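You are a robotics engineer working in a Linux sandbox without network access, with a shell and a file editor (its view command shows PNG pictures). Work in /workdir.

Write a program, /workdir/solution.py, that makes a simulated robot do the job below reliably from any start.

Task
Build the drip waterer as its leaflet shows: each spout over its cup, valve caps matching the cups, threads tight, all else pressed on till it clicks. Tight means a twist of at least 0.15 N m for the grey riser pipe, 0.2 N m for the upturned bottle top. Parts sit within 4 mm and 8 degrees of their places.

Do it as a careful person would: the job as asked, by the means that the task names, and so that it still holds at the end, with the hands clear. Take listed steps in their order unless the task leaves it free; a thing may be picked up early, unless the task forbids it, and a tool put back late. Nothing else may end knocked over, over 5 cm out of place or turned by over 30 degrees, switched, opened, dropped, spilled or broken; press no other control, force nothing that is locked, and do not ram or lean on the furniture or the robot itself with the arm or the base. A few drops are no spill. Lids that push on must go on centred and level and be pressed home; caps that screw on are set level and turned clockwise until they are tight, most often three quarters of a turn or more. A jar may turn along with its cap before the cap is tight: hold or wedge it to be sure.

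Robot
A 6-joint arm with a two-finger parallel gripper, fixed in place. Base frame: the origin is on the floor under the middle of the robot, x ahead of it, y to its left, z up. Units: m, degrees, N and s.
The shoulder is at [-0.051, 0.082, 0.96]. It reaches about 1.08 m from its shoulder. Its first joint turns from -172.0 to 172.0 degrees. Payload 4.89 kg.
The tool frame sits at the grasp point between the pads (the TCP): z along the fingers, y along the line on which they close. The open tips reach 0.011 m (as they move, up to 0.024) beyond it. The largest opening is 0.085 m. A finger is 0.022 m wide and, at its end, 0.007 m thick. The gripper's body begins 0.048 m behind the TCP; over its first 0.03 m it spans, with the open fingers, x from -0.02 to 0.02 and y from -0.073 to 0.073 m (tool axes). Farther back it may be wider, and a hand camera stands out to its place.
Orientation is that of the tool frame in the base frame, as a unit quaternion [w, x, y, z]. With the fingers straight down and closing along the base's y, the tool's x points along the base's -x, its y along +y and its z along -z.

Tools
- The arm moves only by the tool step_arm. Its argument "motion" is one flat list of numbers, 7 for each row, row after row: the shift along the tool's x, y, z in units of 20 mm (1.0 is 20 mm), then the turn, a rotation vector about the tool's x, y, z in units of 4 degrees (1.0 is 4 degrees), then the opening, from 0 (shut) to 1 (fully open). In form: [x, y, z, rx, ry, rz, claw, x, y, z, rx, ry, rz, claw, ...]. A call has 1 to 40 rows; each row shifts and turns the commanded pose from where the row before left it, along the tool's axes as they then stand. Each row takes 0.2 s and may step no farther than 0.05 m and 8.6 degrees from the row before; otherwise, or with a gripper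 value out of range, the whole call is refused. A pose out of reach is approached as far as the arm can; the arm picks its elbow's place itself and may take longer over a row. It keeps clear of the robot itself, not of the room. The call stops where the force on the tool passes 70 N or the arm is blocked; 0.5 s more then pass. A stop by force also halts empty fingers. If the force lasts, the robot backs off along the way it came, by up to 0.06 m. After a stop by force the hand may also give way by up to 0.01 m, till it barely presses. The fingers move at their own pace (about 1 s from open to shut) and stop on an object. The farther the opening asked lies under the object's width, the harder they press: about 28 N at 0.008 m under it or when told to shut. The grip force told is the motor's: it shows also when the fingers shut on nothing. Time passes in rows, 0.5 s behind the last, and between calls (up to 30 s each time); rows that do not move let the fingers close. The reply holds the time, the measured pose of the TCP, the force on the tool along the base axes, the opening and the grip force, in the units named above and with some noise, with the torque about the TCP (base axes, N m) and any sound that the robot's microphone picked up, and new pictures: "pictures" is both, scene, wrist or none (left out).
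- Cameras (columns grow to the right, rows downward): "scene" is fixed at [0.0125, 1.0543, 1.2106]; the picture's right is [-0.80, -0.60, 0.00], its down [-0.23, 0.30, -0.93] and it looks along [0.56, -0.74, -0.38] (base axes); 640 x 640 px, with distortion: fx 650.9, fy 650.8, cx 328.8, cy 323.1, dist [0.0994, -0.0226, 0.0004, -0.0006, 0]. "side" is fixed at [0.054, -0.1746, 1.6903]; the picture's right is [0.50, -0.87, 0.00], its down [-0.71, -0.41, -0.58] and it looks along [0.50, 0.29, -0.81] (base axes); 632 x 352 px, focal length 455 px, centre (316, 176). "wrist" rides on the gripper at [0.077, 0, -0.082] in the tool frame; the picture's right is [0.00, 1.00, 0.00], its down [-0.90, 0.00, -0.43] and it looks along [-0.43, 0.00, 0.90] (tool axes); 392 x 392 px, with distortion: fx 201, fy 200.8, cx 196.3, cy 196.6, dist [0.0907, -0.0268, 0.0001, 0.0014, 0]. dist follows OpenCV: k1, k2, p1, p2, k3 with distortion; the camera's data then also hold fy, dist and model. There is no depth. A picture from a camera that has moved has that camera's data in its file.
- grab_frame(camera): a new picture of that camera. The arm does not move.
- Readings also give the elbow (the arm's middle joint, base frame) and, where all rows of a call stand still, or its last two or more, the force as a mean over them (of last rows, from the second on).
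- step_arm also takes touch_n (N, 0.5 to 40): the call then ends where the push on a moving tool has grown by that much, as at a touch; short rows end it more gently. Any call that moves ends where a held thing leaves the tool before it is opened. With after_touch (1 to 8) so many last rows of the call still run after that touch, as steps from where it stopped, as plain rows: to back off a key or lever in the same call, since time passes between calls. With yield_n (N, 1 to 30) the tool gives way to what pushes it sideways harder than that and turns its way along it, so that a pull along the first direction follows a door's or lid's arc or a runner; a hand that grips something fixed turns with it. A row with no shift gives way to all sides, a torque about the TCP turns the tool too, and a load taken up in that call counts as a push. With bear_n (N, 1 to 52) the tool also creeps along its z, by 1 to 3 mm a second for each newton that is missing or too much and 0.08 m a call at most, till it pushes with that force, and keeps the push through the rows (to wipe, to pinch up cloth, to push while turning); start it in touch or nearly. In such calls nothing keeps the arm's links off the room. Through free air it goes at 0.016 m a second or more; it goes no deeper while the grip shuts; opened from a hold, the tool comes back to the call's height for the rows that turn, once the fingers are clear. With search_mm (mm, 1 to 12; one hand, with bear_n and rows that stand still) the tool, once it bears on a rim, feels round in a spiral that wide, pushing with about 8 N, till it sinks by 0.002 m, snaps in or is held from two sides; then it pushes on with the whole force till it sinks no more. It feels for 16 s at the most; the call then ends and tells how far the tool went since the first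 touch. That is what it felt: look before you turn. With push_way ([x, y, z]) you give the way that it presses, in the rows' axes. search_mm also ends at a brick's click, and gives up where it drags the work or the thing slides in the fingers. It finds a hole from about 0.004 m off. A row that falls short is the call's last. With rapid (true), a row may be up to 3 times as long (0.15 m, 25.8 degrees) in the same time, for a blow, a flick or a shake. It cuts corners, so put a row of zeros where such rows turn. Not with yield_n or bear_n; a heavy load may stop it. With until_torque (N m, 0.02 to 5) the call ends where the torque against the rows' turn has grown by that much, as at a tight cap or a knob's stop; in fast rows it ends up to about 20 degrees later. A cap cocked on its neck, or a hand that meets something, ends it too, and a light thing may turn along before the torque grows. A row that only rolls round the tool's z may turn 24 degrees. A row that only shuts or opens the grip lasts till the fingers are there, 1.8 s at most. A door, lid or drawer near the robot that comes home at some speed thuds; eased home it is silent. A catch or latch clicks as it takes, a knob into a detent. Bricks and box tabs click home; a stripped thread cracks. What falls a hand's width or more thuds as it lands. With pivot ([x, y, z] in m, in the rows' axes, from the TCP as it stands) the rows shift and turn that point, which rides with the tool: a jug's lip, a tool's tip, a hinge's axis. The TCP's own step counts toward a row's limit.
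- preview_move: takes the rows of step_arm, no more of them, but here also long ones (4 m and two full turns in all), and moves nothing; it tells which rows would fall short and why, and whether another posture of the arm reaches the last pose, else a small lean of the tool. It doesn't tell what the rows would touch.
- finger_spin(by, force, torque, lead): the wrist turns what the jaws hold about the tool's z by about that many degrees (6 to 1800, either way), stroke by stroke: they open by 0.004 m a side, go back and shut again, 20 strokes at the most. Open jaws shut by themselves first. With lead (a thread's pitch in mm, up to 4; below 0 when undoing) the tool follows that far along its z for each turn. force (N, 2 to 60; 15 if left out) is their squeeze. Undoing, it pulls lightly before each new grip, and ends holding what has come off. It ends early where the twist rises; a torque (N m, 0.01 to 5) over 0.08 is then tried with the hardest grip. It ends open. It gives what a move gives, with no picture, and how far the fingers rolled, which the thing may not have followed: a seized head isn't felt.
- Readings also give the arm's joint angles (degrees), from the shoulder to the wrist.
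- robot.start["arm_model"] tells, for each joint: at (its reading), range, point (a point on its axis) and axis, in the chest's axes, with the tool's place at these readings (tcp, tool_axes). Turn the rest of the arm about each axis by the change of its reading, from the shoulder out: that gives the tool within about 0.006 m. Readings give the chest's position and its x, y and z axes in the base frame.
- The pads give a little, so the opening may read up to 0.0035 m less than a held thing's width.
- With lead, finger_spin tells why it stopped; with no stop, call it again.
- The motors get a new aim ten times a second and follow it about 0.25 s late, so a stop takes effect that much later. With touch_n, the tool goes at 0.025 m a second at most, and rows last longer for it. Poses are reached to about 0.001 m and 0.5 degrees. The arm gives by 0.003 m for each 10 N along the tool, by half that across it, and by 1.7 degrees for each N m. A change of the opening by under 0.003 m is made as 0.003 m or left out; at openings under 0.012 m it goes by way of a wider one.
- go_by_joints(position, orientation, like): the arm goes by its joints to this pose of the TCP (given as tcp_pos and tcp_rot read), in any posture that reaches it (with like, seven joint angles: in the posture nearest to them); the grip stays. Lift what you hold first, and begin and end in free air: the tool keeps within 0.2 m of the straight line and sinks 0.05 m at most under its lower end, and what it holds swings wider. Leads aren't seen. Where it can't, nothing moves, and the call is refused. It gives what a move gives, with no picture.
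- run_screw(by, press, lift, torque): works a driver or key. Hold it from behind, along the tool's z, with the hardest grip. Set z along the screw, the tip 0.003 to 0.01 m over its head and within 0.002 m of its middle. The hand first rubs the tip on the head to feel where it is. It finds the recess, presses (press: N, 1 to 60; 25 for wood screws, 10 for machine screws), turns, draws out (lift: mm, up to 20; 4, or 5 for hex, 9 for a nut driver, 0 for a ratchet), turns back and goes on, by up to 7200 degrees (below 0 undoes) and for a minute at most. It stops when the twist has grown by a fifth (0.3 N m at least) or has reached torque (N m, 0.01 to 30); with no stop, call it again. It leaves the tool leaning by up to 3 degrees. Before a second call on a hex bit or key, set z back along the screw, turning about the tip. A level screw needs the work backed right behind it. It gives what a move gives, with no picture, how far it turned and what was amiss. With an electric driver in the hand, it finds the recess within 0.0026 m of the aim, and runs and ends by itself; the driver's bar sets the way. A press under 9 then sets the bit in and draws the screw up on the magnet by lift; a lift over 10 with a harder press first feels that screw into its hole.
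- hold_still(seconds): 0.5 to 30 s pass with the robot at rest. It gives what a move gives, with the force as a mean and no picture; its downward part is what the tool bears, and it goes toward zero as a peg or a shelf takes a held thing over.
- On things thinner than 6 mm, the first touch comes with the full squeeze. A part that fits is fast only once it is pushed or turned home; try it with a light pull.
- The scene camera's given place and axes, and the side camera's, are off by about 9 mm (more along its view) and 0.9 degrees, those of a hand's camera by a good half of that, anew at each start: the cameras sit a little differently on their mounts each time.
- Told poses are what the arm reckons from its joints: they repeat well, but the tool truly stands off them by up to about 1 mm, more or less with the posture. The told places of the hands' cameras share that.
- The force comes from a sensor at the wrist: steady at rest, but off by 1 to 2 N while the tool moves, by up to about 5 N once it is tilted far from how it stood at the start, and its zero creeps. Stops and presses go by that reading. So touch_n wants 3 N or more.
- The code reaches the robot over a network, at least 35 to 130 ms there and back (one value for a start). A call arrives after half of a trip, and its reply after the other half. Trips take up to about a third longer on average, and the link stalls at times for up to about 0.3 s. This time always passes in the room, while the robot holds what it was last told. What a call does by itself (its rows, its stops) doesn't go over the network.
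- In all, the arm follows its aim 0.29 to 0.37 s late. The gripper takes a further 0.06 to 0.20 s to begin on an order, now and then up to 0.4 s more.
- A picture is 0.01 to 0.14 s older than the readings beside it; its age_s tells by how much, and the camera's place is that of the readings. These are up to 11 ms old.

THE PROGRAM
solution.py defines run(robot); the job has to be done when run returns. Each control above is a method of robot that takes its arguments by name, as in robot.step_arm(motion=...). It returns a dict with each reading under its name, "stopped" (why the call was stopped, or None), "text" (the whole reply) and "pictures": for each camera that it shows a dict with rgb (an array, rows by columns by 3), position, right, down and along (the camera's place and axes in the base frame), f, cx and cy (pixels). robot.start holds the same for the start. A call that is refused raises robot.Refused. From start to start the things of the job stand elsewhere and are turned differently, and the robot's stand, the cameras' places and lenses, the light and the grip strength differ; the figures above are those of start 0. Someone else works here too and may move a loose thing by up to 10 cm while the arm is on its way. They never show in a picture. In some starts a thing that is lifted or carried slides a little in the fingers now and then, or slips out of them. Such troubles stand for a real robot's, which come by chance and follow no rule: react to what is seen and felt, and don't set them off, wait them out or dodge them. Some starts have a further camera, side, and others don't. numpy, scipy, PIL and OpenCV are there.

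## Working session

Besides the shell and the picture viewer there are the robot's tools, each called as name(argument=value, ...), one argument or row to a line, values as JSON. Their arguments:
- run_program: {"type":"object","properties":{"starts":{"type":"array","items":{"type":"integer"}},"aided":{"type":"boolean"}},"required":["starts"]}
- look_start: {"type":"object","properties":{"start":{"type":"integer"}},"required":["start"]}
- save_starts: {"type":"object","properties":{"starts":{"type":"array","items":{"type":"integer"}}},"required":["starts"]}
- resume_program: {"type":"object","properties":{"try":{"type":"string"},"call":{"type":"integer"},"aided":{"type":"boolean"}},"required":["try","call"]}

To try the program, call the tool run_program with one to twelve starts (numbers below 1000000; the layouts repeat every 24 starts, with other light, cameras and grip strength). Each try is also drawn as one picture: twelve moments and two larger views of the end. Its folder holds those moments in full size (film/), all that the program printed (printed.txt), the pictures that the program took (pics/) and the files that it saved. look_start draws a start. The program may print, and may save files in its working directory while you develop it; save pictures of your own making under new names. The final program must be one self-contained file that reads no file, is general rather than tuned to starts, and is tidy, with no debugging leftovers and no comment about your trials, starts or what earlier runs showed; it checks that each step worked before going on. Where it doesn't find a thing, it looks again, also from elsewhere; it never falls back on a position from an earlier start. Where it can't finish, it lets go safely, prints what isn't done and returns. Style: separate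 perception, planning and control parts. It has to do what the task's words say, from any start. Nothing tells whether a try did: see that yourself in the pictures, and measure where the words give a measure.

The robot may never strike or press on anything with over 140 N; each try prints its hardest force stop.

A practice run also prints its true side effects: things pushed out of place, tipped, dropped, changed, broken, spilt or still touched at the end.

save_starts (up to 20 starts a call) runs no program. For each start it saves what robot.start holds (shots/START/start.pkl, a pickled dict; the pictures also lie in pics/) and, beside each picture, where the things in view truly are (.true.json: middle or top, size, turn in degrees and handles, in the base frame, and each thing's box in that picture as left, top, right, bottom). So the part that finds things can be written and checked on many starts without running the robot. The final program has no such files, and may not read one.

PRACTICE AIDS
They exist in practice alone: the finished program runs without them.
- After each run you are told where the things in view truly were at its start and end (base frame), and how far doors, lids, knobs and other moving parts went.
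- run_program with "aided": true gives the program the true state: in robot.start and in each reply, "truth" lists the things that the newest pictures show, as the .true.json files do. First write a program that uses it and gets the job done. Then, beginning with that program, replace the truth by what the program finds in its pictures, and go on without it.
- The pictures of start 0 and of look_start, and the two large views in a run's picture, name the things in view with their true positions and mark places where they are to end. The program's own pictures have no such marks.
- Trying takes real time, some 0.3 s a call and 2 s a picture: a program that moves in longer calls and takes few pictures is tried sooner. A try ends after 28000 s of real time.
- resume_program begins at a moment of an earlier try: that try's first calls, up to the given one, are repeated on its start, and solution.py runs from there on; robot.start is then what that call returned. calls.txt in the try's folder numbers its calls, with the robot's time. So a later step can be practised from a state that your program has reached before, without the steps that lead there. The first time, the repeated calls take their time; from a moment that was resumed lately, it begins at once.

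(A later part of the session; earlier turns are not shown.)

```bash
cd /workdir; cat src/f_plan.py src/g_control.py
```

```text
# ======================================================================================
# Planning
# ======================================================================================

HOVER, BACK_OFF, LIFT = 0.04, 0.06, 0.03
CARRY_HEIGHT, TRAVEL_HEIGHT, RELEASE = 0.09, 0.13, 0.010
STROKE_STEP, MOST_TURNING = 8, 2200


def cheapest(options, *stages):
    """Yields (cost, option) by rising cost. Each stage adds to the cost, and is reckoned only when needed."""
    heap = sorted((cost, index, 0, option) for index, (cost, option) in enumerate(options))
    while heap:
        cost, index, stage, option = heapq.heappop(heap)
        if stage == len(stages):
            yield cost, option
        elif (cost := cost + stages[stage](option)) < np.inf:
            heapq.heappush(heap, (cost, index, stage + 1, option))


def raised(pose, height):
    return shift(z=height) @ pose


def line(a, b, step=0.025):
    distance, angle = gap(a, b)
    count = int(max(distance / step, angle / 7)) + 1
    return [blend(a, b, (i + 1) / count) for i in range(count)]


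def swing(a, b):
    """A path round the robot's first joint that turns the tool as evenly moving joints would."""
    qa, qb = joints_for(a), joints_for(b)
    if qa is None or qb is None:
        return None
    start, end = (np.array([heading(p), np.hypot(*p[:2]), p[2]]) for p in (a[:3, 3] - SHOULDER, b[:3, 3] - SHOULDER))

    def poses(count):
        path = []
        for share in np.arange(1, count + 1) / count:
            bearing, radius, z = start + share * (end - start)
            pose = arm_frames(qa + share * (qb - qa))[-1]
            pose[:3, 3] = SHOULDER + apply(turn(Z, bearing), [radius, 0, z])
            path.append(pose)
        return path

    rough = [a, *poses(8)]
    largest = np.max([gap(p, q) for p, q in zip(rough, rough[1:])], axis=0)
    return poses(int(8 * max(largest / [0.032, 7.5])) + 1)


class Space:
    """Tells how far the robot, with what it carries, keeps from the obstacles."""

    def __init__(self, obstacles, opening, part=None, hold=None):
        self.obstacles, self.spheres = obstacles, hand_spheres(round(opening * 1000))
        if part is not None:
            self.spheres = np.r_[self.spheres, np.c_[apply(hold, part.kind.spheres[:, :3]), part.kind.spheres[:, 3]]]

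    def hand_gaps(self, tool):
        near = self.obstacles.near(apply(tool, -0.05 * Z), 0.22)
        return (near.distances(apply(tool, self.spheres[:, :3])) - self.spheres[:, 3]).min(axis=1)

    def gaps(self, tool):
        """The gaps to the obstacles near the hand and the arm's least gap; negative if out of reach."""
        q = joints_for(tool)
        if q is None:
            return np.array([-1.0])
        arm = arm_spheres(q)
        return np.r_[self.hand_gaps(tool), (self.obstacles.distance(arm[:, :3]) - arm[:, 3]).min() - 0.005]

    def crowding(self, *tools):
        """A cost that grows as the gaps shrink, and is infinite where the robot does not fit."""
        cost = 0.0
        for tool in tools:
            gaps = self.gaps(tool)
            if gaps.min() < 0.0015:
                return np.inf
            cost += (np.maximum(1 - gaps / 0.014, 0) ** 2).sum()
        return cost

    def is_clear(self, path, margin):
        return path is not None and all(self.gaps(tool).min() > margin for tool in path)

    def routes(self, start, end, floor):
        """Clear paths that rise, swing above the floor and come down again, the lowest first."""
        margins = [min(0.012, self.gaps(pose).min() - 0.002) for pose in (start, end)]
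        if gap(start, end)[0] < 0.05 and self.is_clear(swing(start, end), min(margins)):
            yield swing(start, end)
        lows = [pose[2, 3] + floor - (apply(pose, self.spheres[:, :3])[:, 2] - self.spheres[:, 3]).min()
                for pose in (start, end)]
        for rise, pull in sorted(itertools.product((0, 0.03, 0.06, 0.1, 0.15, 0.21, 0.27), (0, 0.06, 0.14, 0.25)), key=sum):
            vias = []
            for pose, low in zip((start, end), lows):
                out = (pose[:3, 3] - SHOULDER) * [1, 1, 0]
                inward = -unit(out) * np.clip(np.linalg.norm(out) - 0.5, -pull / 2, pull)
                vias.append(shift(*inward + max(low + rise - pose[2, 3], 0) * Z) @ pose)
            up, across, down = line(start, vias[0]), swing(*vias), line(vias[1], end)
            if self.is_clear(across, min(0.012, max(min(margins), 0.004))) and self.is_clear(up, margins[0]) \
                    and self.is_clear(down, margins[1]):
                yield [*up, vias[0], *across, vias[1], *down]


class Grasp:
    """A way to hold a part: the tool's pose in the part's frame, and the openings of the fingers."""

    def __init__(self, height, width, depth, play, bearing, lean):
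        self.key, self.bearing, self.lean = (height, depth, play, lean), bearing, lean
        self.width, self.opening = width, min(width + 2 * play, MAX_OPENING)
        self.tool = shift(z=height) @ turn(Z, bearing) @ FLIP @ turn(Y, lean) @ shift(z=depth - tip_reach(width))

    def fits(self, kind):
        """Whether nothing but the pads comes near the part itself."""
        return all(Space(kind.solids, opening).hand_gaps(self.tool).min() > 0.0014
                   for opening in (self.width + 0.008, self.opening))


def posture_cost(tool):
    """Upright hands with the wrist in mid range are the most exact."""
    q = joints_for(tool)
    return (angle_between(tool[:3, 2], -Z) / 45) ** 2 + 0.3 * (q[5] / 170) ** 2 + max(25 - q[2], 0) / 20


class Planner:
    """Chooses viewpoints, grasps and places in the scene as it is known."""

    def __init__(self, scene):
        self.scene = scene

    def obstacles(self, *without):
        return Solids.join([self.scene.room, self.scene.solids(*without)])

    def viewpoints(self, thing, target, distance, yaw, pitch):
        """Tool poses from which the camera sees the target, those nearest to the wish first."""
        space, screen = Space(self.obstacles(), MAX_OPENING), self.obstacles(thing)
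        sight = apply(turn(Y, -12), Z)
        wishes = itertools.product(range(-180, 180, 20), range(-45, 31, 15), (0, 0.04, 0.1))
        for turned, pitched, farther in sorted(wishes, key=lambda w: abs(w[0]) + abs(w[1] - pitch) * 1.5 + 400 * w[2]):
            facing = turn(Z, heading(target - SHOULDER) + yaw + turned) @ FLIP @ turn(Y, pitched)
            tool = shift(*target - apply(facing, CAMERA_MOUNT[:3, 3] + (distance + farther) * sight)) @ facing
            eye = apply(tool, CAMERA_MOUNT[:3, 3])
            if space.gaps(tool).min() > 0.02 and not screen.hide(target[None] + 0.03 * unit(eye - target), eye)[0]:
                yield tool

    def grasps(self, part, pose):
        """The grasps of the part at that pose that the arm can reach from above, with their costs."""
        upright = pose[2, 2] > 0.9
        first = 0 if upright else heading(pose[2, :3])
        leans = (0, 12, 24, 36, 50) if upright else (35, 45, 55, 70, 90, 110, 125, 145, 180)
        bearings = range(0, 360, 15) if upright else [b + turned for b in (0, 180) for turned in (0, -8, 8, -16, 16, -24, 24)]
        for (rank, grip), lean, bearing, play in itertools.product(
                enumerate(part.kind.grips), {*leans, *(-lean for lean in leans)}, bearings, (0.008, 0.004)):
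            grasp = Grasp(*grip, play, first + bearing, lean)
            tool = pose @ grasp.tool
            if tool[2, 2] < -0.5 and joints_for(tool) is not None:
                yield 0.2 * rank + 0.8 * (play < 0.008) + posture_cost(tool) + 3 * abs(tool[2, 1]), grasp

    def settings(self, part, goal, hold, opening):
        """The tool poses that set the held part at its goal, with their costs, the best first."""
        obstacles = self.obstacles(part)
        hand, loaded = Space(obstacles, opening), Space(obstacles, opening, part, hold)
        tools = [goal @ turn(Z, spin) @ inverse(hold) for spin in (range(0, 360, 15) if part.kind.symmetric else [0])]
        return cheapest(((posture_cost(tool) + 3 * abs(tool[2, 1]), tool) for tool in tools
                         if tool[2, 2] < -0.4 and joints_for(tool) is not None),
                        lambda tool: hand.crowding(tool, tool @ shift(z=-BACK_OFF)) + loaded.crowding(raised(tool, HOVER)))

    def picks(self, part, pose, *stages):
        """The grasps that can take the part from that pose, the best first; the stages add further costs."""
        obstacles = self.obstacles(part)

        def approach(grasp):
            return Space(obstacles, grasp.opening).crowding(pose @ grasp.tool, pose @ grasp.tool @ shift(z=-BACK_OFF))

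        def lift(grasp):
            if not grasp.fits(part.kind):
                return np.inf
            return Space(obstacles, grasp.width).crowding(pose @ grasp.tool, raised(pose @ grasp.tool, LIFT))

        return cheapest(self.grasps(part, pose), *stages[:-1], approach, lift, *stages[-1:])

    def transfers(self, part, pose, goal):
        """The grasps that can take the part from the pose to the goal, the best first."""
        costs = {}

        def least(grasp):
            return (grasp.lean / 45) ** 2 if goal[2, 2] > 0.9 else 0.0

        def setting(grasp):
            key = grasp.key if part.kind.symmetric else (grasp.key, grasp.bearing)
            if key not in costs:
                costs[key] = next(self.settings(part, goal, inverse(grasp.tool), grasp.width + RELEASE), [np.inf])[0]
            return costs[key] - least(grasp)

        return self.picks(part, pose, lambda grasp: least(grasp) if least(grasp) < 2.2 else np.inf, setting)

    def free_spots(self, part):
        """Points of the table that are far from other things and easy to reach, the best first."""
        scene = self.scene
        points = PlanView([], scene.low + 0.07, scene.high - 0.07, 0.02).grid.reshape(-1, 3) + scene.level * Z
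        room = np.minimum(scene.solids(part).distance(points + 0.01 * Z), 0.13)
        costs = -room + 0.25 * np.abs(np.linalg.norm((points - SHOULDER)[:, :2], axis=1) - 0.6)
        costs += 0.03 * np.linalg.norm(points - scene.base.centre, axis=1)
        spots = []
        for index in np.argsort(costs):
            if room[index] > part.kind.radius + 0.012 and all(np.linalg.norm(points[index] - spot) > 0.08 for spot in spots):
                spots.append(points[index])
        return spots[:4]

    def resting_places(self, part):
        """Poses in which the part can be left on free spots of the table."""
        for spot, (rest, _, _) in itertools.product(self.free_spots(part), part.kind.rests):
            yaws = [0] if part.kind.symmetric and rest[2, 2] > 0.9 else (0, 180, 90, -90, 45, -45, 135, -135)
            for yaw in yaws if rest[2, 3] < 0.005 or rest[2, 2] < 0.9 else ():
                yield flat(*spot, heading(spot - SHOULDER) + yaw) @ rest

    def stopovers(self, part, goal):
        """Poses on the table at which a part that can't go straight to its goal can be taken anew."""
        for pose in itertools.islice(self.resting_places(part), 14) if next(self.picks(part, part.pose), None) else ():
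            if next(self.transfers(part, part.pose, pose), None) and next(self.transfers(part, pose, goal), None):
                yield pose

    def pressings(self, part):
        """Tool poses with the shut fingertips on the top of the part, the best first."""
        space = Space(self.obstacles(part), 0)
        tools = [part.pose @ Grasp(part.kind.top, 0, 0, 0, bearing, lean).tool
                 for bearing in range(0, 360, 15) for lean in (0, -10, 10)]
        return cheapest(((posture_cost(tool) + 20 * (1 + tool[2, 2]), tool) for tool in tools if joints_for(tool) is not None),
                        lambda tool: space.crowding(tool, raised(tool, 0.02)))

    def strokes(self, part):
        """The longest run of tool poses that turns the part clockwise about its own axis, and their opening."""
        width = part.kind.grips[0][1]
        best, opening = [], width + 0.018
        space = Space(self.obstacles(part), opening)
        upright = shift(*part.pose[:3, 3])
        for lean in (0, 15, -15, 30, -30, 45, -45):
            tools = [upright @ Grasp(part.kind.top - 0.025, width, 0.012, 0, -bearing, lean).tool
                     for bearing in range(0, 360, STROKE_STEP)]
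            rolls = [joints_for(tool)[5] if space.gaps(tool).min() > 0.006 else None for tool in tools]
            run = []
            for i in list(range(len(tools))) * 2:
                joined = rolls[i] is not None and rolls[i - 1] is not None and abs(rolls[i] - rolls[i - 1]) < 90
                run = run + [tools[i]] if joined else []
                best = max(best, run[:38], key=len)
            if len(best) * STROKE_STEP >= 100 - abs(lean):
                break
        return best, opening


# ======================================================================================
# Control
# ======================================================================================

class Trouble(Exception):
    """A step did not work as planned; the job looks again and tries anew."""


class Arm:
    """The robot's controls in terms of poses. It tracks the commanded pose, to which rows are relative."""

    def __init__(self, robot):
        self.robot, self.reading = robot, robot.start
        self.offsets = []
        self.note_offset(robot.start["pictures"]["wrist"])
        self.aim, self.asked, self.sounds = self.pose, MAX_OPENING, []

    def note_offset(self, picture):
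        """The told place of the camera gives the tool's place more finely than its own reading."""
        tool = told_pose(picture) @ inverse(CAMERA_MOUNT)
        self.offsets.append(tool[:3, 3] - self.reading["tcp_pos"])

    @property
    def pose(self):
        w, x, y, z = self.reading["tcp_rot"]
        pose = shift(*(self.reading["tcp_pos"] + np.median(self.offsets, axis=0)))
        pose[:3, :3] = Rotation.from_quat([x, y, z, w]).as_matrix()
        return pose

    @property
    def opening(self):
        return float(np.clip(self.reading["opening"], 0, MAX_OPENING))

    @property
    def clicked(self):
        """Whether a click was heard since the sounds were cleared, and nothing came off after it."""
        return [sound for sound in self.sounds if sound in ("snap", "pop")][-1:] == ["snap"]

    def rows(self, poses):
        steps = [inverse(a) @ b for a, b in zip([self.aim, *poses], poses)]
        return [float(v) for step in steps
                for v in (*step[:3, 3] / 0.02, *rotation_vector(step) / 4, self.asked / MAX_OPENING)]

    def send(self, poses, **options):
        """One call of at most 40 rows; tells whether it ran to its end."""
        self.reading = self.robot.step_arm(motion=self.rows(poses), **options)
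        text = self.reading["text"]
        self.sounds += [sound for line in text.splitlines() if line.startswith("heard")
                        for sound in ("snap", "pop", "thud", "crack") if sound in line]
        finished = not self.reading["stopped"] and "out of reach" not in text
        if not finished or "bear_n" in options:
            self.aim = self.pose
        else:
            self.aim = poses[-1] if options else blend(poses[-1], self.pose, 0.25)
        return finished

    def follow(self, poses, **options):
        return all(self.send(poses[i:i + 40], **options) for i in range(0, len(poses), 40))

    def reaches(self, poses):
        """Asks the robot whether it can follow the poses without meeting itself."""
        sparse = poses[::-max(2, -(-len(poses) // 40))][::-1]
        try:
            return "fall short" not in self.robot.preview_move(motion=self.rows(sparse))["text"]
        except self.robot.Refused:
            return True

    def grip(self, opening):
        self.asked = float(np.clip(opening, 0, MAX_OPENING))
        self.send([self.aim])
        return self.opening

    def photograph(self):
        picture = self.robot.grab_frame(camera="wrist")["pictures"]["wrist"]
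        self.note_offset(picture)
        return picture
```

```bash
cd /workdir; cat src/h_skills.py src/i_job.py
```

```text
PROBES = 0.0022 * np.array([(0, 0), (1, 0), (-1, 0), (0, 1), (0, -1), (2, 0), (-2, 0)])


class Hand:
    """Moves through the known scene and handles the parts, with a check on each step."""

    def __init__(self, arm, planner):
        self.arm, self.planner, self.scene = arm, planner, planner.scene
        self.part, self.hold, self.width = None, None, 0.0

    def move(self, poses, **options):
        """Follows the poses and tells whether it got to their end."""
        finished = self.arm.follow(poses, **options)
        if self.part is not None:
            self.part.pose = self.arm.pose @ self.hold
            if self.arm.opening < 0.5 * self.width:
                self.part = None
                raise Trouble("it slipped out of the fingers")
        return finished

    def go(self, end, step=0.02):
        """A short straight move through free air."""
        if not self.move(line(self.arm.aim, end, step) + [end]):
            raise Trouble("the arm was stopped")

    def feel(self, end, force, step=0.0015):
        """A slow straight move; tells whether it ended at a touch."""
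        return not self.move(line(self.arm.aim, end, step), touch_n=force)

    def travel(self, end, opening=None):
        """Goes to the pose by a clear way, if there is one."""
        space = Space(self.planner.obstacles(self.part), opening or self.arm.opening, self.part, self.hold)
        floor = self.scene.level + (TRAVEL_HEIGHT if self.part is None else CARRY_HEIGHT)
        for path in itertools.islice(space.routes(self.arm.aim, end, floor), 5):
            if self.arm.reaches(path):
                self.arm.asked = opening or self.arm.asked
                if not self.move(path + [end]):
                    raise Trouble("the arm was stopped on its way")
                return True
        return False

    def reach_one_of(self, options, pose_of, tries=8):
        """Travels to the first of the options that there is a way to, and gives that option."""
        for option in itertools.islice(options, tries):
            if self.travel(*pose_of(option)):
                return option
        raise Trouble("the arm finds no way there")

    def close_on(self, part, tool, width):
        """Goes in along the fingers and shuts them on the part."""
        self.go(tool @ shift(z=min((inverse(tool) @ self.arm.aim)[2, 3], 0)))
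        if self.feel(tool, 8, step=0.005):
            raise Trouble("the fingers met something")
        self.width = self.arm.grip(0)
        if abs(self.width - width) > 0.002 + 0.04 * width:
            raise Trouble("the fingers did not get hold of it")
        self.part, self.hold = part, inverse(tool) @ part.pose

    def lift(self, height=LIFT):
        self.go(raised(self.arm.aim, height), step=0.01)

    def release(self, opening=None):
        self.arm.grip(opening or self.width + RELEASE)
        self.part = None

    def back_off(self):
        self.go(self.arm.aim @ shift(z=-BACK_OFF), step=0.012)

    def down(self):
        """The way down in the tool's axes."""
        return [float(v) for v in -self.arm.aim[2, :3]]

    def lower(self, tool, joint):
        """Lowers the held part until it touches, trying round about where it meets a rim; tells whether it slid on."""
        sideways = unit(tool[:3, 1] * [1, 1, 0])
        for across, aside in PROBES:
            target = shift(*across * np.cross(sideways, Z) + aside * sideways) @ tool
            self.go(raised(target, joint.entry + 0.005), step=0.01)
            self.feel(raised(target, -0.003), joint.force, step=0.001)
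            DEBUG("lowered", ((self.arm.pose - tool)[:3, 3] * 1000).round(1), self.arm.reading["ft_force"])
            if self.arm.pose[2, 3] - tool[2, 3] < joint.play:
                return True
            self.go(raised(target, joint.entry + 0.005), step=0.01)
        return False

    def push_home(self):
        """Pushes down ever harder until there is a click; tells whether there was one."""
        for force in (22, 40):
            if not self.arm.clicked:
                self.feel(raised(self.arm.aim, -0.008 - 0.0003 * force), force)
                DEBUG("pushed", force, self.arm.pose[:3, 3].round(4), self.arm.sounds)
        if not self.arm.clicked:
            self.move([self.arm.aim] * 8, bear_n=52, push_way=self.down())
            DEBUG("borne", self.arm.pose[:3, 3].round(4), self.arm.sounds, self.arm.reading["ft_force"])
            self.move([self.arm.aim] * 5, bear_n=2, push_way=self.down())
        return self.arm.clicked

    def press(self, part):
        """Presses the part home with the shut fingertips; tells whether it clicked."""
        self.arm.grip(0)
        _, tool = self.reach_one_of(self.planner.pressings(part), lambda option: [raised(option[1], 0.012)])
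        if not self.feel(raised(tool, -0.008), 5):
            raise Trouble("it is not there to be pressed")
        DEBUG("top", ((self.arm.pose - tool)[:3, 3] * 1000).round(1))
        clicked = self.push_home()
        self.go(raised(tool, 0.03), step=0.01)
        return clicked

    def twist_felt(self, rows):
        """The torque against a clockwise turn once these rows are done."""
        self.move(rows)
        return self.arm.reading["torque"][2]

    def screw(self, part, seat):
        """Turns the part clockwise, stroke by stroke, until it is tight."""
        strokes, opening = self.planner.strokes(part)
        if len(strokes) < 4:
            raise Trouble("there is no room to turn it")
        self.reach_one_of([strokes[0]], lambda tool: [tool @ shift(z=-BACK_OFF), opening])
        if self.feel(strokes[0], 5, step=0.005):
            raise Trouble("the fingers met something")
        turned = 0
        while turned < MOST_TURNING:
            unloaded = self.arm.reading["torque"][2]
            if abs(self.arm.grip(0) - part.kind.grips[0][1]) > 0.004:
                raise Trouble("the fingers did not get hold of it")
            start = self.arm.pose[2, 3]
            finished = self.move(strokes[1:], bear_n=5, push_way=self.down(), until_torque=0.08)
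            sunk = start - self.arm.pose[2, 3]
            part.pose = raised(part.pose, -sunk)
            done = int(np.argmin([gap(tool, self.arm.pose)[1] for tool in strokes]))
            turned += done * STROKE_STEP
            DEBUG("stroke", done, round(sunk * 1000, 1), "over seat", round((part.pose - seat)[2, 3] * 1000, 1), unloaded, self.arm.reading["torque"], self.arm.reading["ft_force"], self.arm.reading["stopped"])
            tight = not finished and self.tighten(part, unloaded, len(strokes) - done + 2)
            self.arm.grip(opening)
            DEBUG("open", self.arm.reading["torque"])
            if tight:
                return self.back_off()
            self.move([*strokes[done::-1], strokes[0]])
        raise Trouble("it does not get tight")

    def tighten(self, part, unloaded, steps_left):
        """Turns on in small steps until the twist is well over what the thread needs."""
        axis, twists = shift(*part.pose[:3, 3]), []
        for _ in range(steps_left * STROKE_STEP // 2):
            self.aim_after = axis @ turn(Z, -2) @ inverse(axis) @ self.arm.aim
            twists.append(self.twist_felt([self.aim_after] * 2) - unloaded)
            self.arm.aim = self.aim_after
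            if twists[-1] > part.joint.torque + 0.08 or len(twists) > 24:
                break
        DEBUG("twists", np.round(twists, 2))
        return max(twists) > part.joint.torque + 0.03


class Scout:
    """Takes the camera to where it sees a thing, and keeps the scene up to date."""

    def __init__(self, hand):
        self.hand, self.arm, self.planner, self.scene = hand, hand.arm, hand.planner, hand.scene
        self.camera = Camera(self.arm.reading["pictures"]["wrist"])

    def look(self):
        return View(self.camera, self.arm.photograph(), self.arm.opening)

    def look_at(self, thing, target, distance, wishes):
        """A view of the target for each wish of (yaw, pitch) that can be met more or less."""
        views = []
        for wish in wishes:
            fresh = (tool for tool in self.planner.viewpoints(thing, target, distance, *wish)
                     if all(gap(tool, view.tool)[1] > 25 for view in views))
            if any(self.hand.travel(tool) for tool in itertools.islice(fresh, 8)):
                views.append(self.look())
        return views

    def look_from(self, tools):
        """Views from poses high over everything."""
        views = []
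        for tool in tools:
            path = swing(self.arm.aim, tool)
            if path is not None and self.arm.reaches(path):
                self.hand.move(path + [tool])
                views.append(self.look())
        return views

    def sweep(self, height, across=(0.5,)):
        """Views of the whole table, in rows along it."""
        (x0, y0), (x1, y1) = self.scene.low, self.scene.high
        views = []
        for share in across:
            row = np.linspace(y0 + 0.12, y1 - 0.12, int((y1 - y0) / 0.7 / height))
            for y in row if self.arm.aim[1, 3] < row.mean() else row[::-1]:
                tools = (flat(*(1 - pull) * np.array([x0 + share * (x1 - x0), y]), self.scene.level + height)
                         @ FLIP @ turn(Y, -3) for pull in (0, 0.08, 0.16))
                if any(joints_for(tool) is not None and self.hand.travel(tool) for tool in tools):
                    views.append(self.look())
        return views

    def find_table(self):
        self.arm.grip(MAX_OPENING)
        height = max(self.arm.aim[2, 3], SHOULDER[2] + 0.12)
        self.hand.go(raised(self.arm.aim, height - self.arm.aim[2, 3]))
        for bearings in ((60, 30, 0, -30), (-60, -15, 15, 45, 90)):
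            views = self.look_from(flat(*SHOULDER[:2], height, bearing) @ shift(0.46) @ FLIP @ turn(Y, 5)
                                   for bearing in bearings)
            if self.scene.find_table(views, np.arange(0.4, SHOULDER[2], 0.02)):
                return views
        raise Trouble("the table is not to be seen")

    def survey(self):
        """Finds the table and all things on it, and calibrates the camera's mount on the base."""
        scene, base = self.scene, self.scene.base
        views = self.find_table()
        for across in ((0.5,), (0.3, 0.6)):
            views += self.sweep(0.34, across)
            if scene.find_base(views):
                break
        else:
            raise Trouble("the base is not to be seen")
        scene.settle(scene.leaflet, scene.search(scene.leaflet, scene.plan_view(views, 0.006)))
        views += self.look_at(base, base.centre, 0.31, ((-110, 0), (-55, -15), (0, -30), (0, 15), (55, -15), (110, 0)))
        scene.calibrate(views)
        scene.find_things(views)

    def confirm(self, thing, pose):
        """Looks closely at where the thing is thought to be, and gives the views."""
        distance = max(0.22, 0.1 + thing.kind.radius)
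        views = self.look_at(thing, apply(pose, thing.kind.centre), distance, ((-70, -15), (70, -15), (0, 0)))
        row = self.scene.refine(thing, pose, views)
        DEBUG("confirm", thing.name, round(row[0], 2), "moved", (row[1][:3, 3] - pose[:3, 3]).round(4), ERR(thing, row[1]))
        return self.scene.settle(thing, row, SURE), views

    def locate(self, thing):
        """Finds the thing: where it was last seen, else round there, else anywhere on the table."""
        last, views, empty = thing.pose, [], []
        if last is not None:
            found, views = self.confirm(thing, last)
            if found:
                return
            around = apply(last, thing.kind.centre)
        looks = [lambda: (views, around, 0.15),
                 lambda: (self.look_at(thing, around, 0.36, ((0, 0), (-100, 0), (100, 0))), around, 0.3)]
        looks = looks * (last is not None) + [lambda: [self.sweep(0.34)], lambda: [self.sweep(0.2, (0.25, 0.55))]]
        for look in looks:
            seen, *region = look()
            plan = self.scene.plan_view(seen, 0.006 if thing.kind.radius > 0.1 else 0.003, *region)
            for _ in range(2):
                quality, pose, _ = self.scene.search(thing, plan, empty)
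                DEBUG("searched for", thing.name, round(quality, 2), None if pose is None else pose[:3, 3].round(3))
                if quality < 0.2:
                    break
                if self.confirm(thing, pose)[0]:
                    return
                empty.append(thing.kind.solids.moved(pose))
        thing.pose = None
        raise Trouble("it is not to be found")

    def still_there(self, thing, view):
        """Whether this view shows the thing where it is thought to be, and its pose as the view has it."""
        pose = self.scene.checked(thing, view)
        DEBUG("check", thing.name, None if pose is None else ((pose - thing.pose)[:3, 3] * 1000).round(1), ERR(thing, pose))
        return pose


# ======================================================================================
# The job
# ======================================================================================

ON_TABLE = Joint("rest", 0.006, 0.02, 4)
ATTEMPTS = 5


class Job:
    """Puts the parts on the base, one by one in the leaflet's order."""

    def __init__(self, robot):
        self.scene, self.arm = Scene(), Arm(robot)
        self.planner = Planner(self.scene)
        self.hand = Hand(self.arm, self.planner)
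        self.scout = Scout(self.hand)

    def take(self, part, goal):
        """Picks the part up with a grasp that suits the goal."""
        _, grasp = self.hand.reach_one_of(
            self.planner.transfers(part, part.pose, goal),
            lambda option: [part.pose @ option[1].tool @ shift(z=-BACK_OFF), option[1].opening])
        DEBUG("grasp", grasp.key, grasp.bearing)
        pose = self.scout.still_there(part, self.scout.look())
        if pose is None:
            raise Trouble("it is no longer where it was")
        part.pose = pose
        self.hand.close_on(part, part.pose @ grasp.tool, grasp.width)
        SNAP(self.scout)
        self.hand.lift()

    def set_down(self, part, place, joint):
        """Brings the held part to its place on the base, or to a pose on the table, and lowers it there."""
        hand, base = self.hand, self.scene.base
        on_base, looked = joint is not ON_TABLE, False
        for _ in range(3):
            goal = base.pose @ place if on_base else place
            _, tool = hand.reach_one_of(self.planner.settings(part, goal, hand.hold, hand.width + RELEASE),
                                        lambda option: [raised(option[1], HOVER)])
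            spin = inverse(goal) @ tool @ hand.hold
            view = self.scout.look()
            hand.hold = inverse(view.tool) @ self.scene.in_hand(part, hand.hold, view)
            if on_base:
                seen = self.scout.still_there(base, view)
                if seen is None and not looked:
                    looked = True
                    self.scout.locate(base)
                    continue
                goal = goal if seen is None else seen @ place
            tool = goal @ spin @ inverse(hand.hold)
            if hand.lower(tool, joint):
                return
            hand.go(raised(tool, HOVER), step=0.01)
        raise Trouble("it does not slide onto its seat")

    def fetch(self, part):
        """Gets the part into the hand, by way of the table where it has to be taken anew."""
        for _ in range(3):
            self.scout.locate(part)
            goal = self.scene.goal(part)
            if next(self.planner.transfers(part, part.pose, goal), None):
                return self.take(part, goal)
            stopover = next(self.planner.stopovers(part, goal), None)
            if stopover is None:
                break
            self.take(part, stopover)
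            self.set_down(part, stopover, ON_TABLE)
            self.hand.release()
            self.hand.back_off()
        raise Trouble("there is no way to take it")

    def install(self, part):
        hand, fixing = self.hand, part.joint.fixing
        self.fetch(part)
        self.arm.sounds.clear()
        self.set_down(part, part.place, part.joint)
        if fixing == "push":
            hand.push_home()
        hand.release()
        hand.back_off()
        if fixing == "press" and not self.arm.clicked:
            hand.press(part)
        if fixing in ("press", "push") and not self.arm.clicked:
            raise Trouble("it does not click")
        if fixing == "screw":
            hand.screw(part, self.scene.goal(part))
        part.pose, part.fixed = self.scene.goal(part), True
        SNAP(self.scout)

    def recover(self):
        """Frees the hand, putting what it holds down on the table."""
        hand, part = self.hand, self.hand.part
        if part is not None:
            hand.lift()
            for pose in self.planner.resting_places(part):
                if next(self.planner.settings(part, pose, hand.hold, hand.width + RELEASE), None):
                    self.set_down(part, pose, ON_TABLE)
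                    break
        if self.arm.asked == 0 and self.arm.opening > 0.002:
            hand.release(self.arm.opening + RELEASE)
        hand.move(line(self.arm.aim, self.arm.aim @ shift(z=-BACK_OFF), 0.012))

    def run(self):
        self.scout.survey()
        for part in self.scene.parts:
            for _ in range(ATTEMPTS):
                try:
                    DEBUG("=====", part.name)
                    self.install(part)
                    break
                except Trouble as trouble:
                    print(f"{part.name}: {trouble}")
                    self.recover()


def run(robot):
    Job(robot).run()
```

```bash
cd /workdir; cat dev/hooks.py dev/build.py dev/ed.py dev/sh.sh dev/see.py dev/m.py dev/xhead.py; ls; ls runs 2>/dev/null | tail
```

```text
# ---- development hooks
import pickle, time, traceback
np.set_printoptions(precision=4, suppress=True, linewidth=250, legacy='1.25')
LOG, TRUTH, STATE, MAXPICS = [], [], {}, 190
def DEBUG(*a): print('  %.0fs #%d' % (STATE['job'].arm.reading['time_s'], STATE['calls']), *a)
def SNAP(scout):
    if STATE['aided']: scout.look()
def true_centre(thing, pose):
    n = thing.name
    key = {'riser pipe': 'pipe', 'drain cap': 'drain', 'bottle top': 'bottle'}.get(n, n)
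    if n.endswith('cup'): key = n.split()[0] + ' succ'
    if n.endswith('spout'): key = 'spout'
    c = [t for t in TRUTH if key in t['name']]
    mine = apply(pose, {'succ': [0.009, 0, 0.037], 'spout': [0.0285, 0, 0.055], 'base': [0, 0, 0.029]}.get(key.split()[-1], thing.kind.centre))
    return (min(c, key=lambda t: np.linalg.norm(t['centre'] - mine)) if c else None), mine
def ERR(thing, pose):
    if pose is None: return 'NONE'
    t, mine = true_centre(thing, pose)
    if t is None: return ''
    yaw = '' if thing.kind.symmetric else ' yaw %.1f' % wrap(heading(pose[:3, 0]) - t['yaw'] + 90 * (thing.kind is SPOUT))
    return 'ERR %s tilt %.0f/%d%s' % (((mine - t['centre']) * 1000).round(1), angle_between(pose[:3, 2], Z), t['tilt'], yaw)
class Spy:
    def __init__(s, robot): s.r, s.start, s.Refused = robot, robot.start, robot.Refused
    def __getattr__(s, name):
        def call(**k):
            r = getattr(s.r, name)(**k); STATE['calls'] += 1
            if name == 'grab_frame':
                TRUTH[:] = r.get('truth') or []; j = STATE['job']
                if len(LOG) > MAXPICS: raise KeyboardInterrupt
                import sys
                f = sys._getframe(); names = []
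                while f: names.append(f.f_code.co_name); f = f.f_back
                LOG.append(dict(call=STATE['calls'], by=names[3:7], picture=r['pictures']['wrist'], opening=j.arm.opening, truth=list(TRUTH), poses=[t.pose for t in j.scene.things],
                                correction=j.scout.camera.correction, hold=j.hand.hold, held=j.hand.part and j.hand.part.name, table=(j.scene.level, j.scene.low, j.scene.high)))
            elif name == 'preview_move':
                if 'short' in r['text']: DEBUG('PREVIEW', r['text'][:200])
            else:
                extra = [l for l in r['text'].splitlines() if l.split(':')[0] not in ('time_s', 'tcp_pos', 'tcp_rot', 'ft_force', 'torque', 'opening', 'finger_force', 'joint angles', 'elbow', 'chest position', 'chest axes', 'mean force') and not l.startswith('joints allow') and 'changed by as much' not in l]
                if extra: DEBUG('TEXT', ' | '.join(extra)[:300])
            return r
        return call
def run(robot):
    t0 = time.time(); STATE.update(calls=0, aided='truth' in robot.start)
    job = STATE['job'] = Job(Spy(robot))
    try: job.run()
    except BaseException: print(traceback.format_exc())
    pickle.dump(LOG, open('log.pkl', 'wb'))
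    print('END', [p.name for p in job.scene.parts if not p.fixed], 'robot %.0fs real %.0fs cpu %.0fs pics %d' % (job.arm.reading['time_s'], time.time() - t0, time.process_time(), len(LOG)))
import sys,glob,re
SRC=sorted(glob.glob('/workdir/src/*.py'),key=lambda f:f.replace('a2_','az_').replace('/a_','/aa_'))
s=''.join(open(f).read() for f in SRC)
if sys.argv[1:]==['final']:
    s=''.join(l for l in s.splitlines(True) if not re.match(r'\s*(DEBUG|SNAP)\(',l))
else: s+=open('/workdir/dev/hooks.py').read()
compile(s,'solution.py','exec'); open('/workdir/solution.py','w').write(s); print(len(s.splitlines()),'lines')
def sub(f,a,b):
    f='/workdir/'+f; s=open(f).read(); assert s.count(a)==1,(f,s.count(a),a); open(f,'w').write(s.replace(a,b,1))
def cut(f,a,b,new):
    """replace from the start of a up to the start of b (None: the end)"""
    f='/workdir/'+f; s=open(f).read(); i=s.index(a); j=len(s) if b is None else s.index(b,i+1); open(f,'w').write(s[:i]+new+s[j:])
#!/bin/bash
# brief of a run: troubles and odd lines
for d in /workdir/runs/$1_start${2:-*}; do echo "## $(basename $d)"; python3 - $d <<'P'
import sys,re
L=open(sys.argv[1]+'/printed.txt').read().splitlines(); part=''
for l in L:
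    if '=====' in l: part=l.split('===== ')[1]; continue
    show=not l.startswith('  ') or 'PREVIEW' in l or 'searched' in l or 'borne' in l or 'pushed 40' in l or 'NOTE' in l
    if 'TEXT' in l and not re.search(r'TEXT (heard: snap$|stopped in row \d+: the torque)',l): show=True
    m=re.search(r'ERR \[(.*?)\] tilt (\d+)/(\d+)( yaw (.*))?',l)
    if m and 'survey' not in l and (max(abs(float(x)) for x in m[1].split())>2 or abs(int(m[2])-int(m[3]))>3 or abs(float(m[5] or 0))>4): show=True
    if 'check ' in l and 'None' in l: show=True
    m=re.search(r'confirm .*? (\d\.\d+) moved',l)
    if m and float(m[1])<0.48: show=True
    if show and not l.startswith('    ') and not l.startswith('  File'): print(part[:9].ljust(9),l[:200])
P
done
# see.py run:start:call:name[:scale] ...   overlay of the believed pose on logged views
exec(open('/workdir/dev/m.py').read())
ims=[]; cache={}; cols=3; size=220
for a in sys.argv[1:]:
    if a.startswith('c='): cols=int(a[2:]); continue
    if a.startswith('s='): size=int(a[2:]); continue
    r,s,calls,name,*sc_=a.split(':')
    if (r,s) not in cache: cache[r,s]=loadrun(int(r),int(s))
    cam,L=cache[r,s]
    for c in calls.split(','):
        e=min(L,key=lambda e:abs(e['call']-int(c))); sc=scene_of(e); v=e['view']
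        if name=='all': im=cv2.resize(overlay(sc,v,2),(2*size,2*size),interpolation=cv2.INTER_AREA)
        else:
            p=[t for t in sc.things if t.name.startswith(name.replace('_',' '))][-1 if name.endswith("'") else 0]; P=v.tool@e['hold'] if e['held']==p.name else p.pose
            pts=apply(P,outline(p.kind,P,v,sc.solids(p))[0]); im=draw(v,pts,float(sc_[0]) if sc_ else 3,size,apply(P,p.kind.centre)).copy()
        cv2.putText(im,'%s #%d %s'%(s,e['call'],e['by'][0][:10]),(4,14),0,0.45,(0,255,255),1); ims.append(im)
tile(ims,cols)
import sys,pickle,glob,time; sys.path.insert(0,'/workdir'); sys.path.insert(0,'/workdir/dev')
SRC=sorted(glob.glob('/workdir/src/*.py'),key=lambda f:f.replace('a2_','az_').replace('/a_','/aa_'))
exec(compile(''.join(open(f).read() for f in SRC),'all','exec'))
np.set_printoptions(precision=4,suppress=True,linewidth=200)
LOGS={int(f.split('start')[1].split('/')[0]):f for f in glob.glob('/workdir/runs/01[67]_start*/log.pkl')}
def load(f):
    L=pickle.load(open(LOGS.get(f,f),'rb')); cam=Camera(L[0][2]); V=[]; T={}
    for tag,d,p,t in L:
        v=View(cam,p,d['opening']); v.tag=tag; v.truth=t; V.append(v)
        for x in t or []: T[(x['name'],tuple(x['centre']))]=x
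    return cam,V,list(T.values())
def tile(ims,cols,f='v/a.png'):
    h=max(i.shape[0] for i in ims); w=max(i.shape[1] for i in ims)
    M=np.zeros(((len(ims)+cols-1)//cols*h,cols*w,3),np.uint8)
    for k,i in enumerate(ims): M[k//cols*h:k//cols*h+i.shape[0],k%cols*w:k%cols*w+i.shape[1]]=i
    cv2.imwrite('/workdir/'+f,M)
def draw(v,P,scale=3,crop=None,at=None):
    im=cv2.resize(v.rgb[...,::-1],None,fx=scale,fy=scale,interpolation=cv2.INTER_CUBIC)
    uv=v.project(P) if len(P) else np.zeros((0,2))
    for u in (uv+0.5)*scale-0.5:
        if abs(u).max()<5000: cv2.circle(im,(int(round(u[0])),int(round(u[1]))),1,(255,0,255),-1)
    if crop:
        m=(((np.median(uv,0) if at is None else v.project(np.array([at]))[0])+.5)*scale).astype(int); im=cv2.copyMakeBorder(im,crop,crop,crop,crop,0); m=np.clip(m,0,int(392*scale)); im=im[m[1]:m[1]+2*crop,m[0]:m[0]+2*crop]
    return im
def true_pose(t):
    n=t['name']; c=np.array(t['centre'])
    if 'cup' in n: return flat(c[0],c[1],0.72,t['yaw'])@shift(-0.009)
    if 'spout' in n: return flat(c[0],c[1],0.732,t['yaw']-90)@shift(-0.0285)
    if t['tilt']>4: 
        P=turn(Z,t['yaw'])@turn(Y,t['tilt']); return shift(*c)@P@shift(0,0,-(0.055 if 'pipe' in n else 0.0205))
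    return flat(c[0],c[1],t['foot_top_z'][0],t['yaw'])
def DEBUG(*a):
    if VERB: print('   ',*a)
VERB=False
def truth_for(th,T):
    key={'riser pipe':'pipe','base':'base','strainer':'strainer','drain cap':'drain'}.get(th.name)
    if th.name.endswith('cup'): key=th.name.split()[0]+' succ'
    if 'valve' in th.name: key=th.name
    if 'spout' in th.name and 'rack' not in th.name: key='spout'
    c=[t for t in T if key and key in t['name']]
    if not c or th.pose is None: return None
    return min((true_pose(t) for t in c),key=lambda P:np.linalg.norm(P[:3,3]-th.pose[:3,3]))
def err(th,T):
    P=truth_for(th,T)
    if P is None: return ''
    return ' err %s tilt %.1f yaw %.1f'%(np.round((th.centre-apply(P,th.kind.centre))*1000,1),angle_between(P[:3,2],th.pose[:3,2]),0 if th.kind.symmetric else wrap(heading(th.pose[:3,0])-heading(P[:3,0])))
def overlay(sc,v,scale=2):
    P=[apply(t.pose,outline(t.kind,t.pose,v,sc.solids(t))[0]) for t in sc.things if t.pose is not None]
    im=cv2.resize(v.rgb[...,::-1],None,fx=scale,fy=scale,interpolation=cv2.INTER_CUBIC)
    for u in np.round((v.project(np.concatenate(P))+0.5)*scale-0.5).astype(int):
        if 0<=u.min() and u.max()<392*scale: im[u[1],u[0]]=(255,0,255)
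    return im
def loadrun(n,start=None):
    f=glob.glob('/workdir/runs/%03d_start%s/log.pkl'%(n,'*' if start is None else start))[0]
    L=pickle.load(open(f,'rb')); cam=Camera(L[0]['picture'])
    for e in L: e['view']=View(cam,e['picture'],e['opening'])
    cam.correction=L[-1]['correction']
    return cam,L
def scene_of(e):
    sc=Scene(); sc.level,sc.low,sc.high=e['table']
    for t,p in zip(sc.things,e['poses']): t.pose=p
    return sc
def named(sc,n): return [t for t in sc.things if t.name==n][0]
import sys,glob,pickle
SRC=sorted(glob.glob('/workdir/src/*.py'),key=lambda f:f.replace('a2_','az_').replace('/a_','/aa_'))
exec(compile(''.join(open(f).read() for f in SRC),'all','exec'))
np.set_printoptions(precision=4,suppress=True,linewidth=200,legacy='1.25')
def DEBUG(*a): print(*a)
def SNAP(*a): pass
def ERR(*a): return ''
def resumed(robot,runno,call):
    L=pickle.load(open(glob.glob('/workdir/runs/%03d_start*/log.pkl'%runno)[0],'rb')); e=min(L,key=lambda e:abs(e['call']-call))
    r=robot.hold_still(seconds=0.5); r['pictures']=robot.grab_frame(camera='wrist')['pictures']; robot.start=r
    j=Job(robot); sc=j.scene; sc.level,sc.low,sc.high=e['table']
    for t,p in zip(sc.things,e['poses']): t.pose=p; t.quality=0.6
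    j.scout.camera.correction=e['correction']; j.arm.asked=j.arm.opening
    if e['held']:
        j.hand.part=[t for t in sc.things if t.name==e['held']][0]; j.hand.hold=e['hold']; j.hand.width=j.arm.opening; j.arm.asked=0
    return j
__pycache__
dev
ex0.py
lib0.py
mont.py
pics
runs
shots
solution.py
src
start0
tr.py
v
017_start67
017_start68
017_start69
017_start71
018_start0
019_start0
020_start1
020_start2
020_start3
020_start4
```

```bash
cd /workdir; cat runs/020_start1/printed.txt | cut -c1-220 | sed -n 1,400p | grep -v "^  File\|^    " | tail -150
```

```text
  354s #230 check base [0.4 0.3 0. ] ERR [ 1.2  1.5 -0.1] tilt 0/0 yaw -0.0
  360s #232 lowered [-0.2 -0.2  2. ] [-3.4, -1.5, 1.9]
  369s #238 top [ 0.4  0.3 -0.7]
  369s #239 TEXT heard: snap
  371s #239 pushed 22 [0.7077 0.1911 0.8092] ['snap']
  373s #241 ===== white valve cap
  385s #250 confirm white valve cap 0.71 moved [-0.0006  0.0004  0.    ] ERR [0.6 0.6 0.4] tilt 0/0
  389s #252 grasp (0.012, 0.004, 0.008, 0) 15
  389s #253 checked 0.63 0.64 0.5
  389s #253 check white valve cap [-0.2 -0.4  0. ] ERR [0.4 0.1 0.4] tilt 0/0
  401s #261 in hand 0.53 ERR [ 0.7  0.4 -0.6] tilt 0/0
  401s #261 checked 0.57 0.57 0.1
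  401s #261 check base [ 0.1 -0.   0. ] ERR [ 0.9  1.1 -0.1] tilt 0/0 yaw -0.0
  408s #263 lowered [ 0.2 -0.2  1.2] [-1.1, 0.6, 1.2]
  417s #269 top [0.3 0.4 0.1]
  419s #270 pushed 22 [0.7062 0.1164 0.8104] []
  419s #271 TEXT heard: snap
  423s #271 pushed 40 [0.706  0.1161 0.8092] ['snap']
  424s #273 ===== red cup's spout
  437s #282 confirm red cup's spout 0.69 moved [-0.0006 -0.0003  0.    ] ERR [ 0.2 -0.2 -0.1] tilt 0/1 yaw -0.6
  442s #284 grasp (0.037, 0.006, 0.008, 12) 210
  442s #285 checked 0.63 0.61 0.8
  442s #285 check red cup's spout [0. 0. 0.] ERR [ 0.2 -0.2 -0.1] tilt 0/1 yaw -0.6
  456s #293 in hand 0.19 ERR [ 1.3  1.2 -0.9] tilt 0/1 yaw -0.5
  456s #293 checked 0.7 0.72 0.3
  456s #293 check base [0.2 0.2 0. ] ERR [ 1.   1.4 -0.1] tilt 0/0 yaw -0.0
  461s #295 lowered [ 2.1  0.1 13.7] [-1.5, 0.4, 0.5]
  466s #298 lowered [ 1.1  0.5 12.7] [-1.6, 0.3, 0.4]
  473s #301 lowered [-1.1 -0.9  0.9] [1.1, -0.4, 8.2]
  473s #302 TEXT heard: snap
  475s #302 pushed 22 [0.6746 0.344  0.8187] ['snap']
  479s #305 ===== yellow cup's spout
  492s #314 confirm yellow cup's spout 0.71 moved [0.0003 0.0002 0.    ] ERR [ 0.7  0.4 -0.1] tilt 0/1 yaw -0.8
  498s #316 grasp (0.037, 0.006, 0.008, 12) 195
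  498s #317 checked 0.59 0.64 1.2
  498s #317 check yellow cup's spout [0.8 0.9 0. ] ERR [ 1.6  1.2 -0.1] tilt 0/1 yaw -0.8
  511s #325 in hand 0.4 ERR [-0.2  1.2 -0.7] tilt 0/1 yaw -0.3
  511s #325 checked 0.56 0.61 0.6
  511s #325 check base [-0.6  0.3  0. ] ERR [ 0.3  1.5 -0.1] tilt 0/0 yaw 0.1
  518s #327 lowered [-0.2 -0.4  0.3] [-3.5, 0.2, 9.0]
  518s #328 TEXT heard: snap
  521s #328 pushed 22 [0.6735 0.2678 0.8155] ['snap']
  525s #331 ===== blue cup's spout
  537s #340 confirm blue cup's spout 0.7 moved [ 0.0002 -0.0003  0.    ] ERR [ 0.2  0.1 -0.1] tilt 0/1 yaw -0.9
  543s #342 grasp (0.037, 0.006, 0.008, 12) 195
  543s #343 checked 0.6 0.62 0.8
  543s #343 check blue cup's spout [-0.2 -0.8  0. ] ERR [-0.  -0.7 -0.1] tilt 0/1 yaw -0.9
  556s #351 in hand 0.31 ERR [ 1.5  1.7 -1.1] tilt 0/1 yaw -1.2
  556s #351 checked 0.59 0.62 0.4
  556s #351 check base [-0.4  0.2  0. ] ERR [ 0.4  1.4 -0.1] tilt 0/0 yaw 0.1
  563s #353 lowered [0.  0.1 0.6] [-1.5, 0.7, 1.3]
  563s #354 TEXT heard: snap
  566s #354 pushed 22 [0.6731 0.1929 0.8184] ['snap']
  569s #357 ===== white cup's spout
  582s #366 confirm white cup's spout 0.7 moved [-0.0001 -0.0005  0.    ] ERR [ 0.3  0.1 -0.1] tilt 0/1 yaw -0.8
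  588s #368 grasp (0.037, 0.006, 0.008, 0) 180
  588s #369 checked 0.51 0.55 1.3
  588s #369 check white cup's spout [0.9 0.9 0. ] ERR [ 1.2  1.  -0.1] tilt 0/1 yaw -0.8
  601s #377 in hand 0.42 ERR [-0.1  0.6  0.1] tilt 0/1 yaw -0.3
  601s #377 checked 0.54 0.59 0.7
  601s #377 check base [-0.7  0.   0. ] ERR [ 0.2  1.2 -0.1] tilt 0/0 yaw 0.2
  608s #379 lowered [-0.6 -0.1  1.8] [-0.8, 0.6, 0.7]
  608s #380 TEXT heard: snap
  610s #380 pushed 22 [0.6673 0.1167 0.8199] ['snap']
  613s #383 ===== drain cap
  625s #392 confirm drain cap 0.02 moved [ 0.0031 -0.0031  0.    ] ERR [ -47.  -355.3   -0.1] tilt 0/0
  625s #392 searched for drain cap 0.1 [ 0.626 -0.118  0.72 ]
  638s #401 searched for drain cap 0.32 [0.718 0.049 0.72 ]
  654s #410 confirm drain cap 0.4 moved [0.0007 0.0064 0.    ] ERR [ -95.6 -136.3   -0.1] tilt 0/0
drain cap: there is no way to take it
  660s #411 ===== drain cap
  673s #420 confirm drain cap 0.36 moved [-0.0002  0.0007  0.    ] ERR [ -95.8 -135.6   -0.1] tilt 0/0
  673s #420 searched for drain cap 0.49 [0.815 0.194 0.72 ]
  685s #429 confirm drain cap 0.66 moved [-0.0009 -0.0007  0.    ] ERR [-0.   1.2 -0.1] tilt 0/0
  690s #431 grasp (0.012, 0.004, 0.008, 0) 0
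  690s #432 checked 0.47 0.46 0.9
  690s #432 check drain cap [0. 0. 0.] ERR [-0.   1.2 -0.1] tilt 0/0
  701s #440 in hand 0.17 ERR [0.4 0.8 0.1] tilt 0/0
  701s #440 checked 0.45 0.51 0.6
  701s #440 check base [-0.6 -0.1  0. ] ERR [ 0.2  1.1 -0.1] tilt 0/0 yaw 0.1
  708s #442 lowered [0.6 0.3 1.6] [-0.6, 0.7, 1.2]
  717s #448 top [ 0.  -0.5 -0.3]
  717s #449 TEXT heard: snap
  719s #449 pushed 22 [0.7047 0.0679 0.8082] ['snap']
  721s #451 ===== riser pipe
  735s #460 confirm riser pipe 0.61 moved [0.0003 0.0004 0.    ] ERR [ 0.4  0.8 -0.2] tilt 93/93
  740s #462 grasp (0.074, 0.004, 0.008, -110) 360.0
  740s #463 checked 0.54 0.57 0.2
  740s #463 check riser pipe [ 0.  -0.1  0. ] ERR [ 0.5  0.7 -0.2] tilt 93/93
  759s #472 in hand 0.41 ERR [0.3 0.5 1.4] tilt 93/93
  764s #474 lowered [-0.3 -0.4  0.8] [-0.8, -0.7, -0.5]
  779s #485 confirm riser pipe 0.62 moved [0.0027 0.0055 0.    ] ERR [0.1 0.3 1.6] tilt 93/94
  783s #487 grasp (0.074, 0.004, 0.008, -55) 359.9618291063186
  783s #488 checked 0.47 0.6 1.0
  783s #488 check riser pipe [1.3 0.2 0. ] ERR [ 1.  -0.3  1.6] tilt 93/94
  799s #496 in hand 0.32 ERR [-0.8  0.7  1.5] tilt 0/1
  799s #496 checked 0.51 0.52 0.4
  799s #496 check base [-0.4 -0.   0. ] ERR [ 0.4  1.1 -0.1] tilt 0/0 yaw -0.1
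  803s #498 lowered [0.4 0.4 7.7] [-2.1, -0.7, -1.2]
  831s #505 stroke 37 1.7 over seat 6.1 -0.02 [-0.07, 0.03, 0.02] [-1.2, 1.2, 5.6] None
  832s #506 open [-0.05, 0.0, -0.02]
  851s #509 stroke 37 1.9 over seat 4.2 -0.02 [-0.11, 0.02, 0.0] [-0.5, -0.4, 5.9] None
  853s #510 open [-0.06, -0.02, -0.03]
  876s #513 stroke 37 1.9 over seat 2.3 -0.03 [-0.29, -0.08, 0.01] [0.5, -1.5, 5.2] None
  878s #514 open [-0.11, -0.03, -0.03]
  888s #517 TEXT stopped in row 22: the torque grew by the amount asked; the commanded pose is now the measured one
  896s #517 stroke 21 1.1 over seat 1.2 -0.02 [-0.08, -0.07, -0.13] [0.4, 0.5, 0.8] stopped in row 22: the torque grew by the amount asked; the commanded pose is now the measured one
  904s #524 twists [0.1  0.13 0.14 0.16 0.19 0.2  0.24]
  905s #525 open [-0.04, -0.05, -0.02]
  907s #527 ===== strainer
  919s #536 confirm strainer 0.56 moved [0.     0.0002 0.    ] ERR [0.3 0.8 0.4] tilt 0/0
  922s #538 grasp (0.034, 0.002, 0.008, 0) 45
  922s #539 checked 0.51 0.5 0.2
  922s #539 check strainer [0. 0. 0.] ERR [0.3 0.8 0.4] tilt 0/0
  934s #547 in hand 0.28 ERR [0.5 0.8 0.4] tilt 0/0
  934s #547 checked 0.53 0.63 0.9
  934s #547 check base [0.7 0.5 0. ] ERR [ 0.5  0.6 -0.1] tilt 0/0 yaw -0.2
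  943s #549 lowered [-0.6  0.2  0.9] [0.0, 0.5, 0.4]
  947s #552 ===== bottle top
  958s #561 confirm bottle top 0.62 moved [ 0.0002 -0.0012  0.    ] 
  962s #563 grasp (0.085, 0.008, 0.008, 0) 15
  962s #564 checked 0.55 0.55 0.1
  962s #564 check bottle top [-0.1  0.1  0. ] 
  974s #572 in hand 0.49 
  974s #572 checked 0.58 0.64 1.1
  974s #572 check base [0.8 0.8 0. ] ERR [ 0.6  0.9 -0.1] tilt 0/0 yaw -0.1
  981s #574 lowered [-0.2 -0.5 10.3] [-0.3, -0.8, -0.4]
  1007s #581 stroke 37 2.3 over seat 8.0 -0.01 [0.21, 0.19, 0.02] [-0.1, -0.4, 5.3] None
  1009s #582 open [-0.03, -0.01, -0.02]
  1033s #585 stroke 37 2.7 over seat 5.3 -0.03 [0.04, 0.07, 0.02] [-1.6, 0.2, 5.5] None
  1035s #586 open [-0.1, -0.11, -0.02]
  1058s #589 stroke 37 2.4 over seat 2.9 -0.02 [-0.09, 0.09, 0.02] [1.1, -0.9, 4.9] None
  1060s #590 open [-0.11, 0.03, -0.02]
  1071s #593 TEXT stopped in row 22: the torque grew by the amount asked; the commanded pose is now the measured one
  1079s #593 stroke 21 1.5 over seat 1.4 -0.02 [-0.02, -0.05, -0.13] [0.6, 0.3, 0.6] stopped in row 22: the torque grew by the amount asked; the commanded pose is now the measured one
  1092s #605 twists [0.12 0.15 0.19 0.19 0.22 0.24 0.25 0.25 0.26 0.28 0.27 0.29]
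  1093s #606 open [-0.12, -0.13, -0.02]
  1095s #608 ===== lid
  1108s #617 confirm lid 0.79 moved [0.0006 0.0004 0.    ] 
  1111s #619 grasp (0.024, 0.008, 0.008, 0) 30
  1111s #620 checked 0.82 0.83 0.2
  1111s #620 check lid [-0.1 -0.1  0. ] 
  1123s #628 in hand 0.36 
  1123s #628 checked 0.57 0.62 1.0
  1123s #628 check base [0.9 0.6 0. ] ERR [ 0.7  0.8 -0.1] tilt 0/0 yaw -0.1
  1129s #630 lowered [0.3 0.2 0.6] [-1.0, -0.2, 8.0]
  1137s #636 top [0.4 0.1 1.2]
  1137s #637 TEXT heard: snap
  1140s #637 pushed 22 [0.7126 0.4117 1.0348] ['snap']
END [] robot 1142s real 891s cpu 42s pics 152
```

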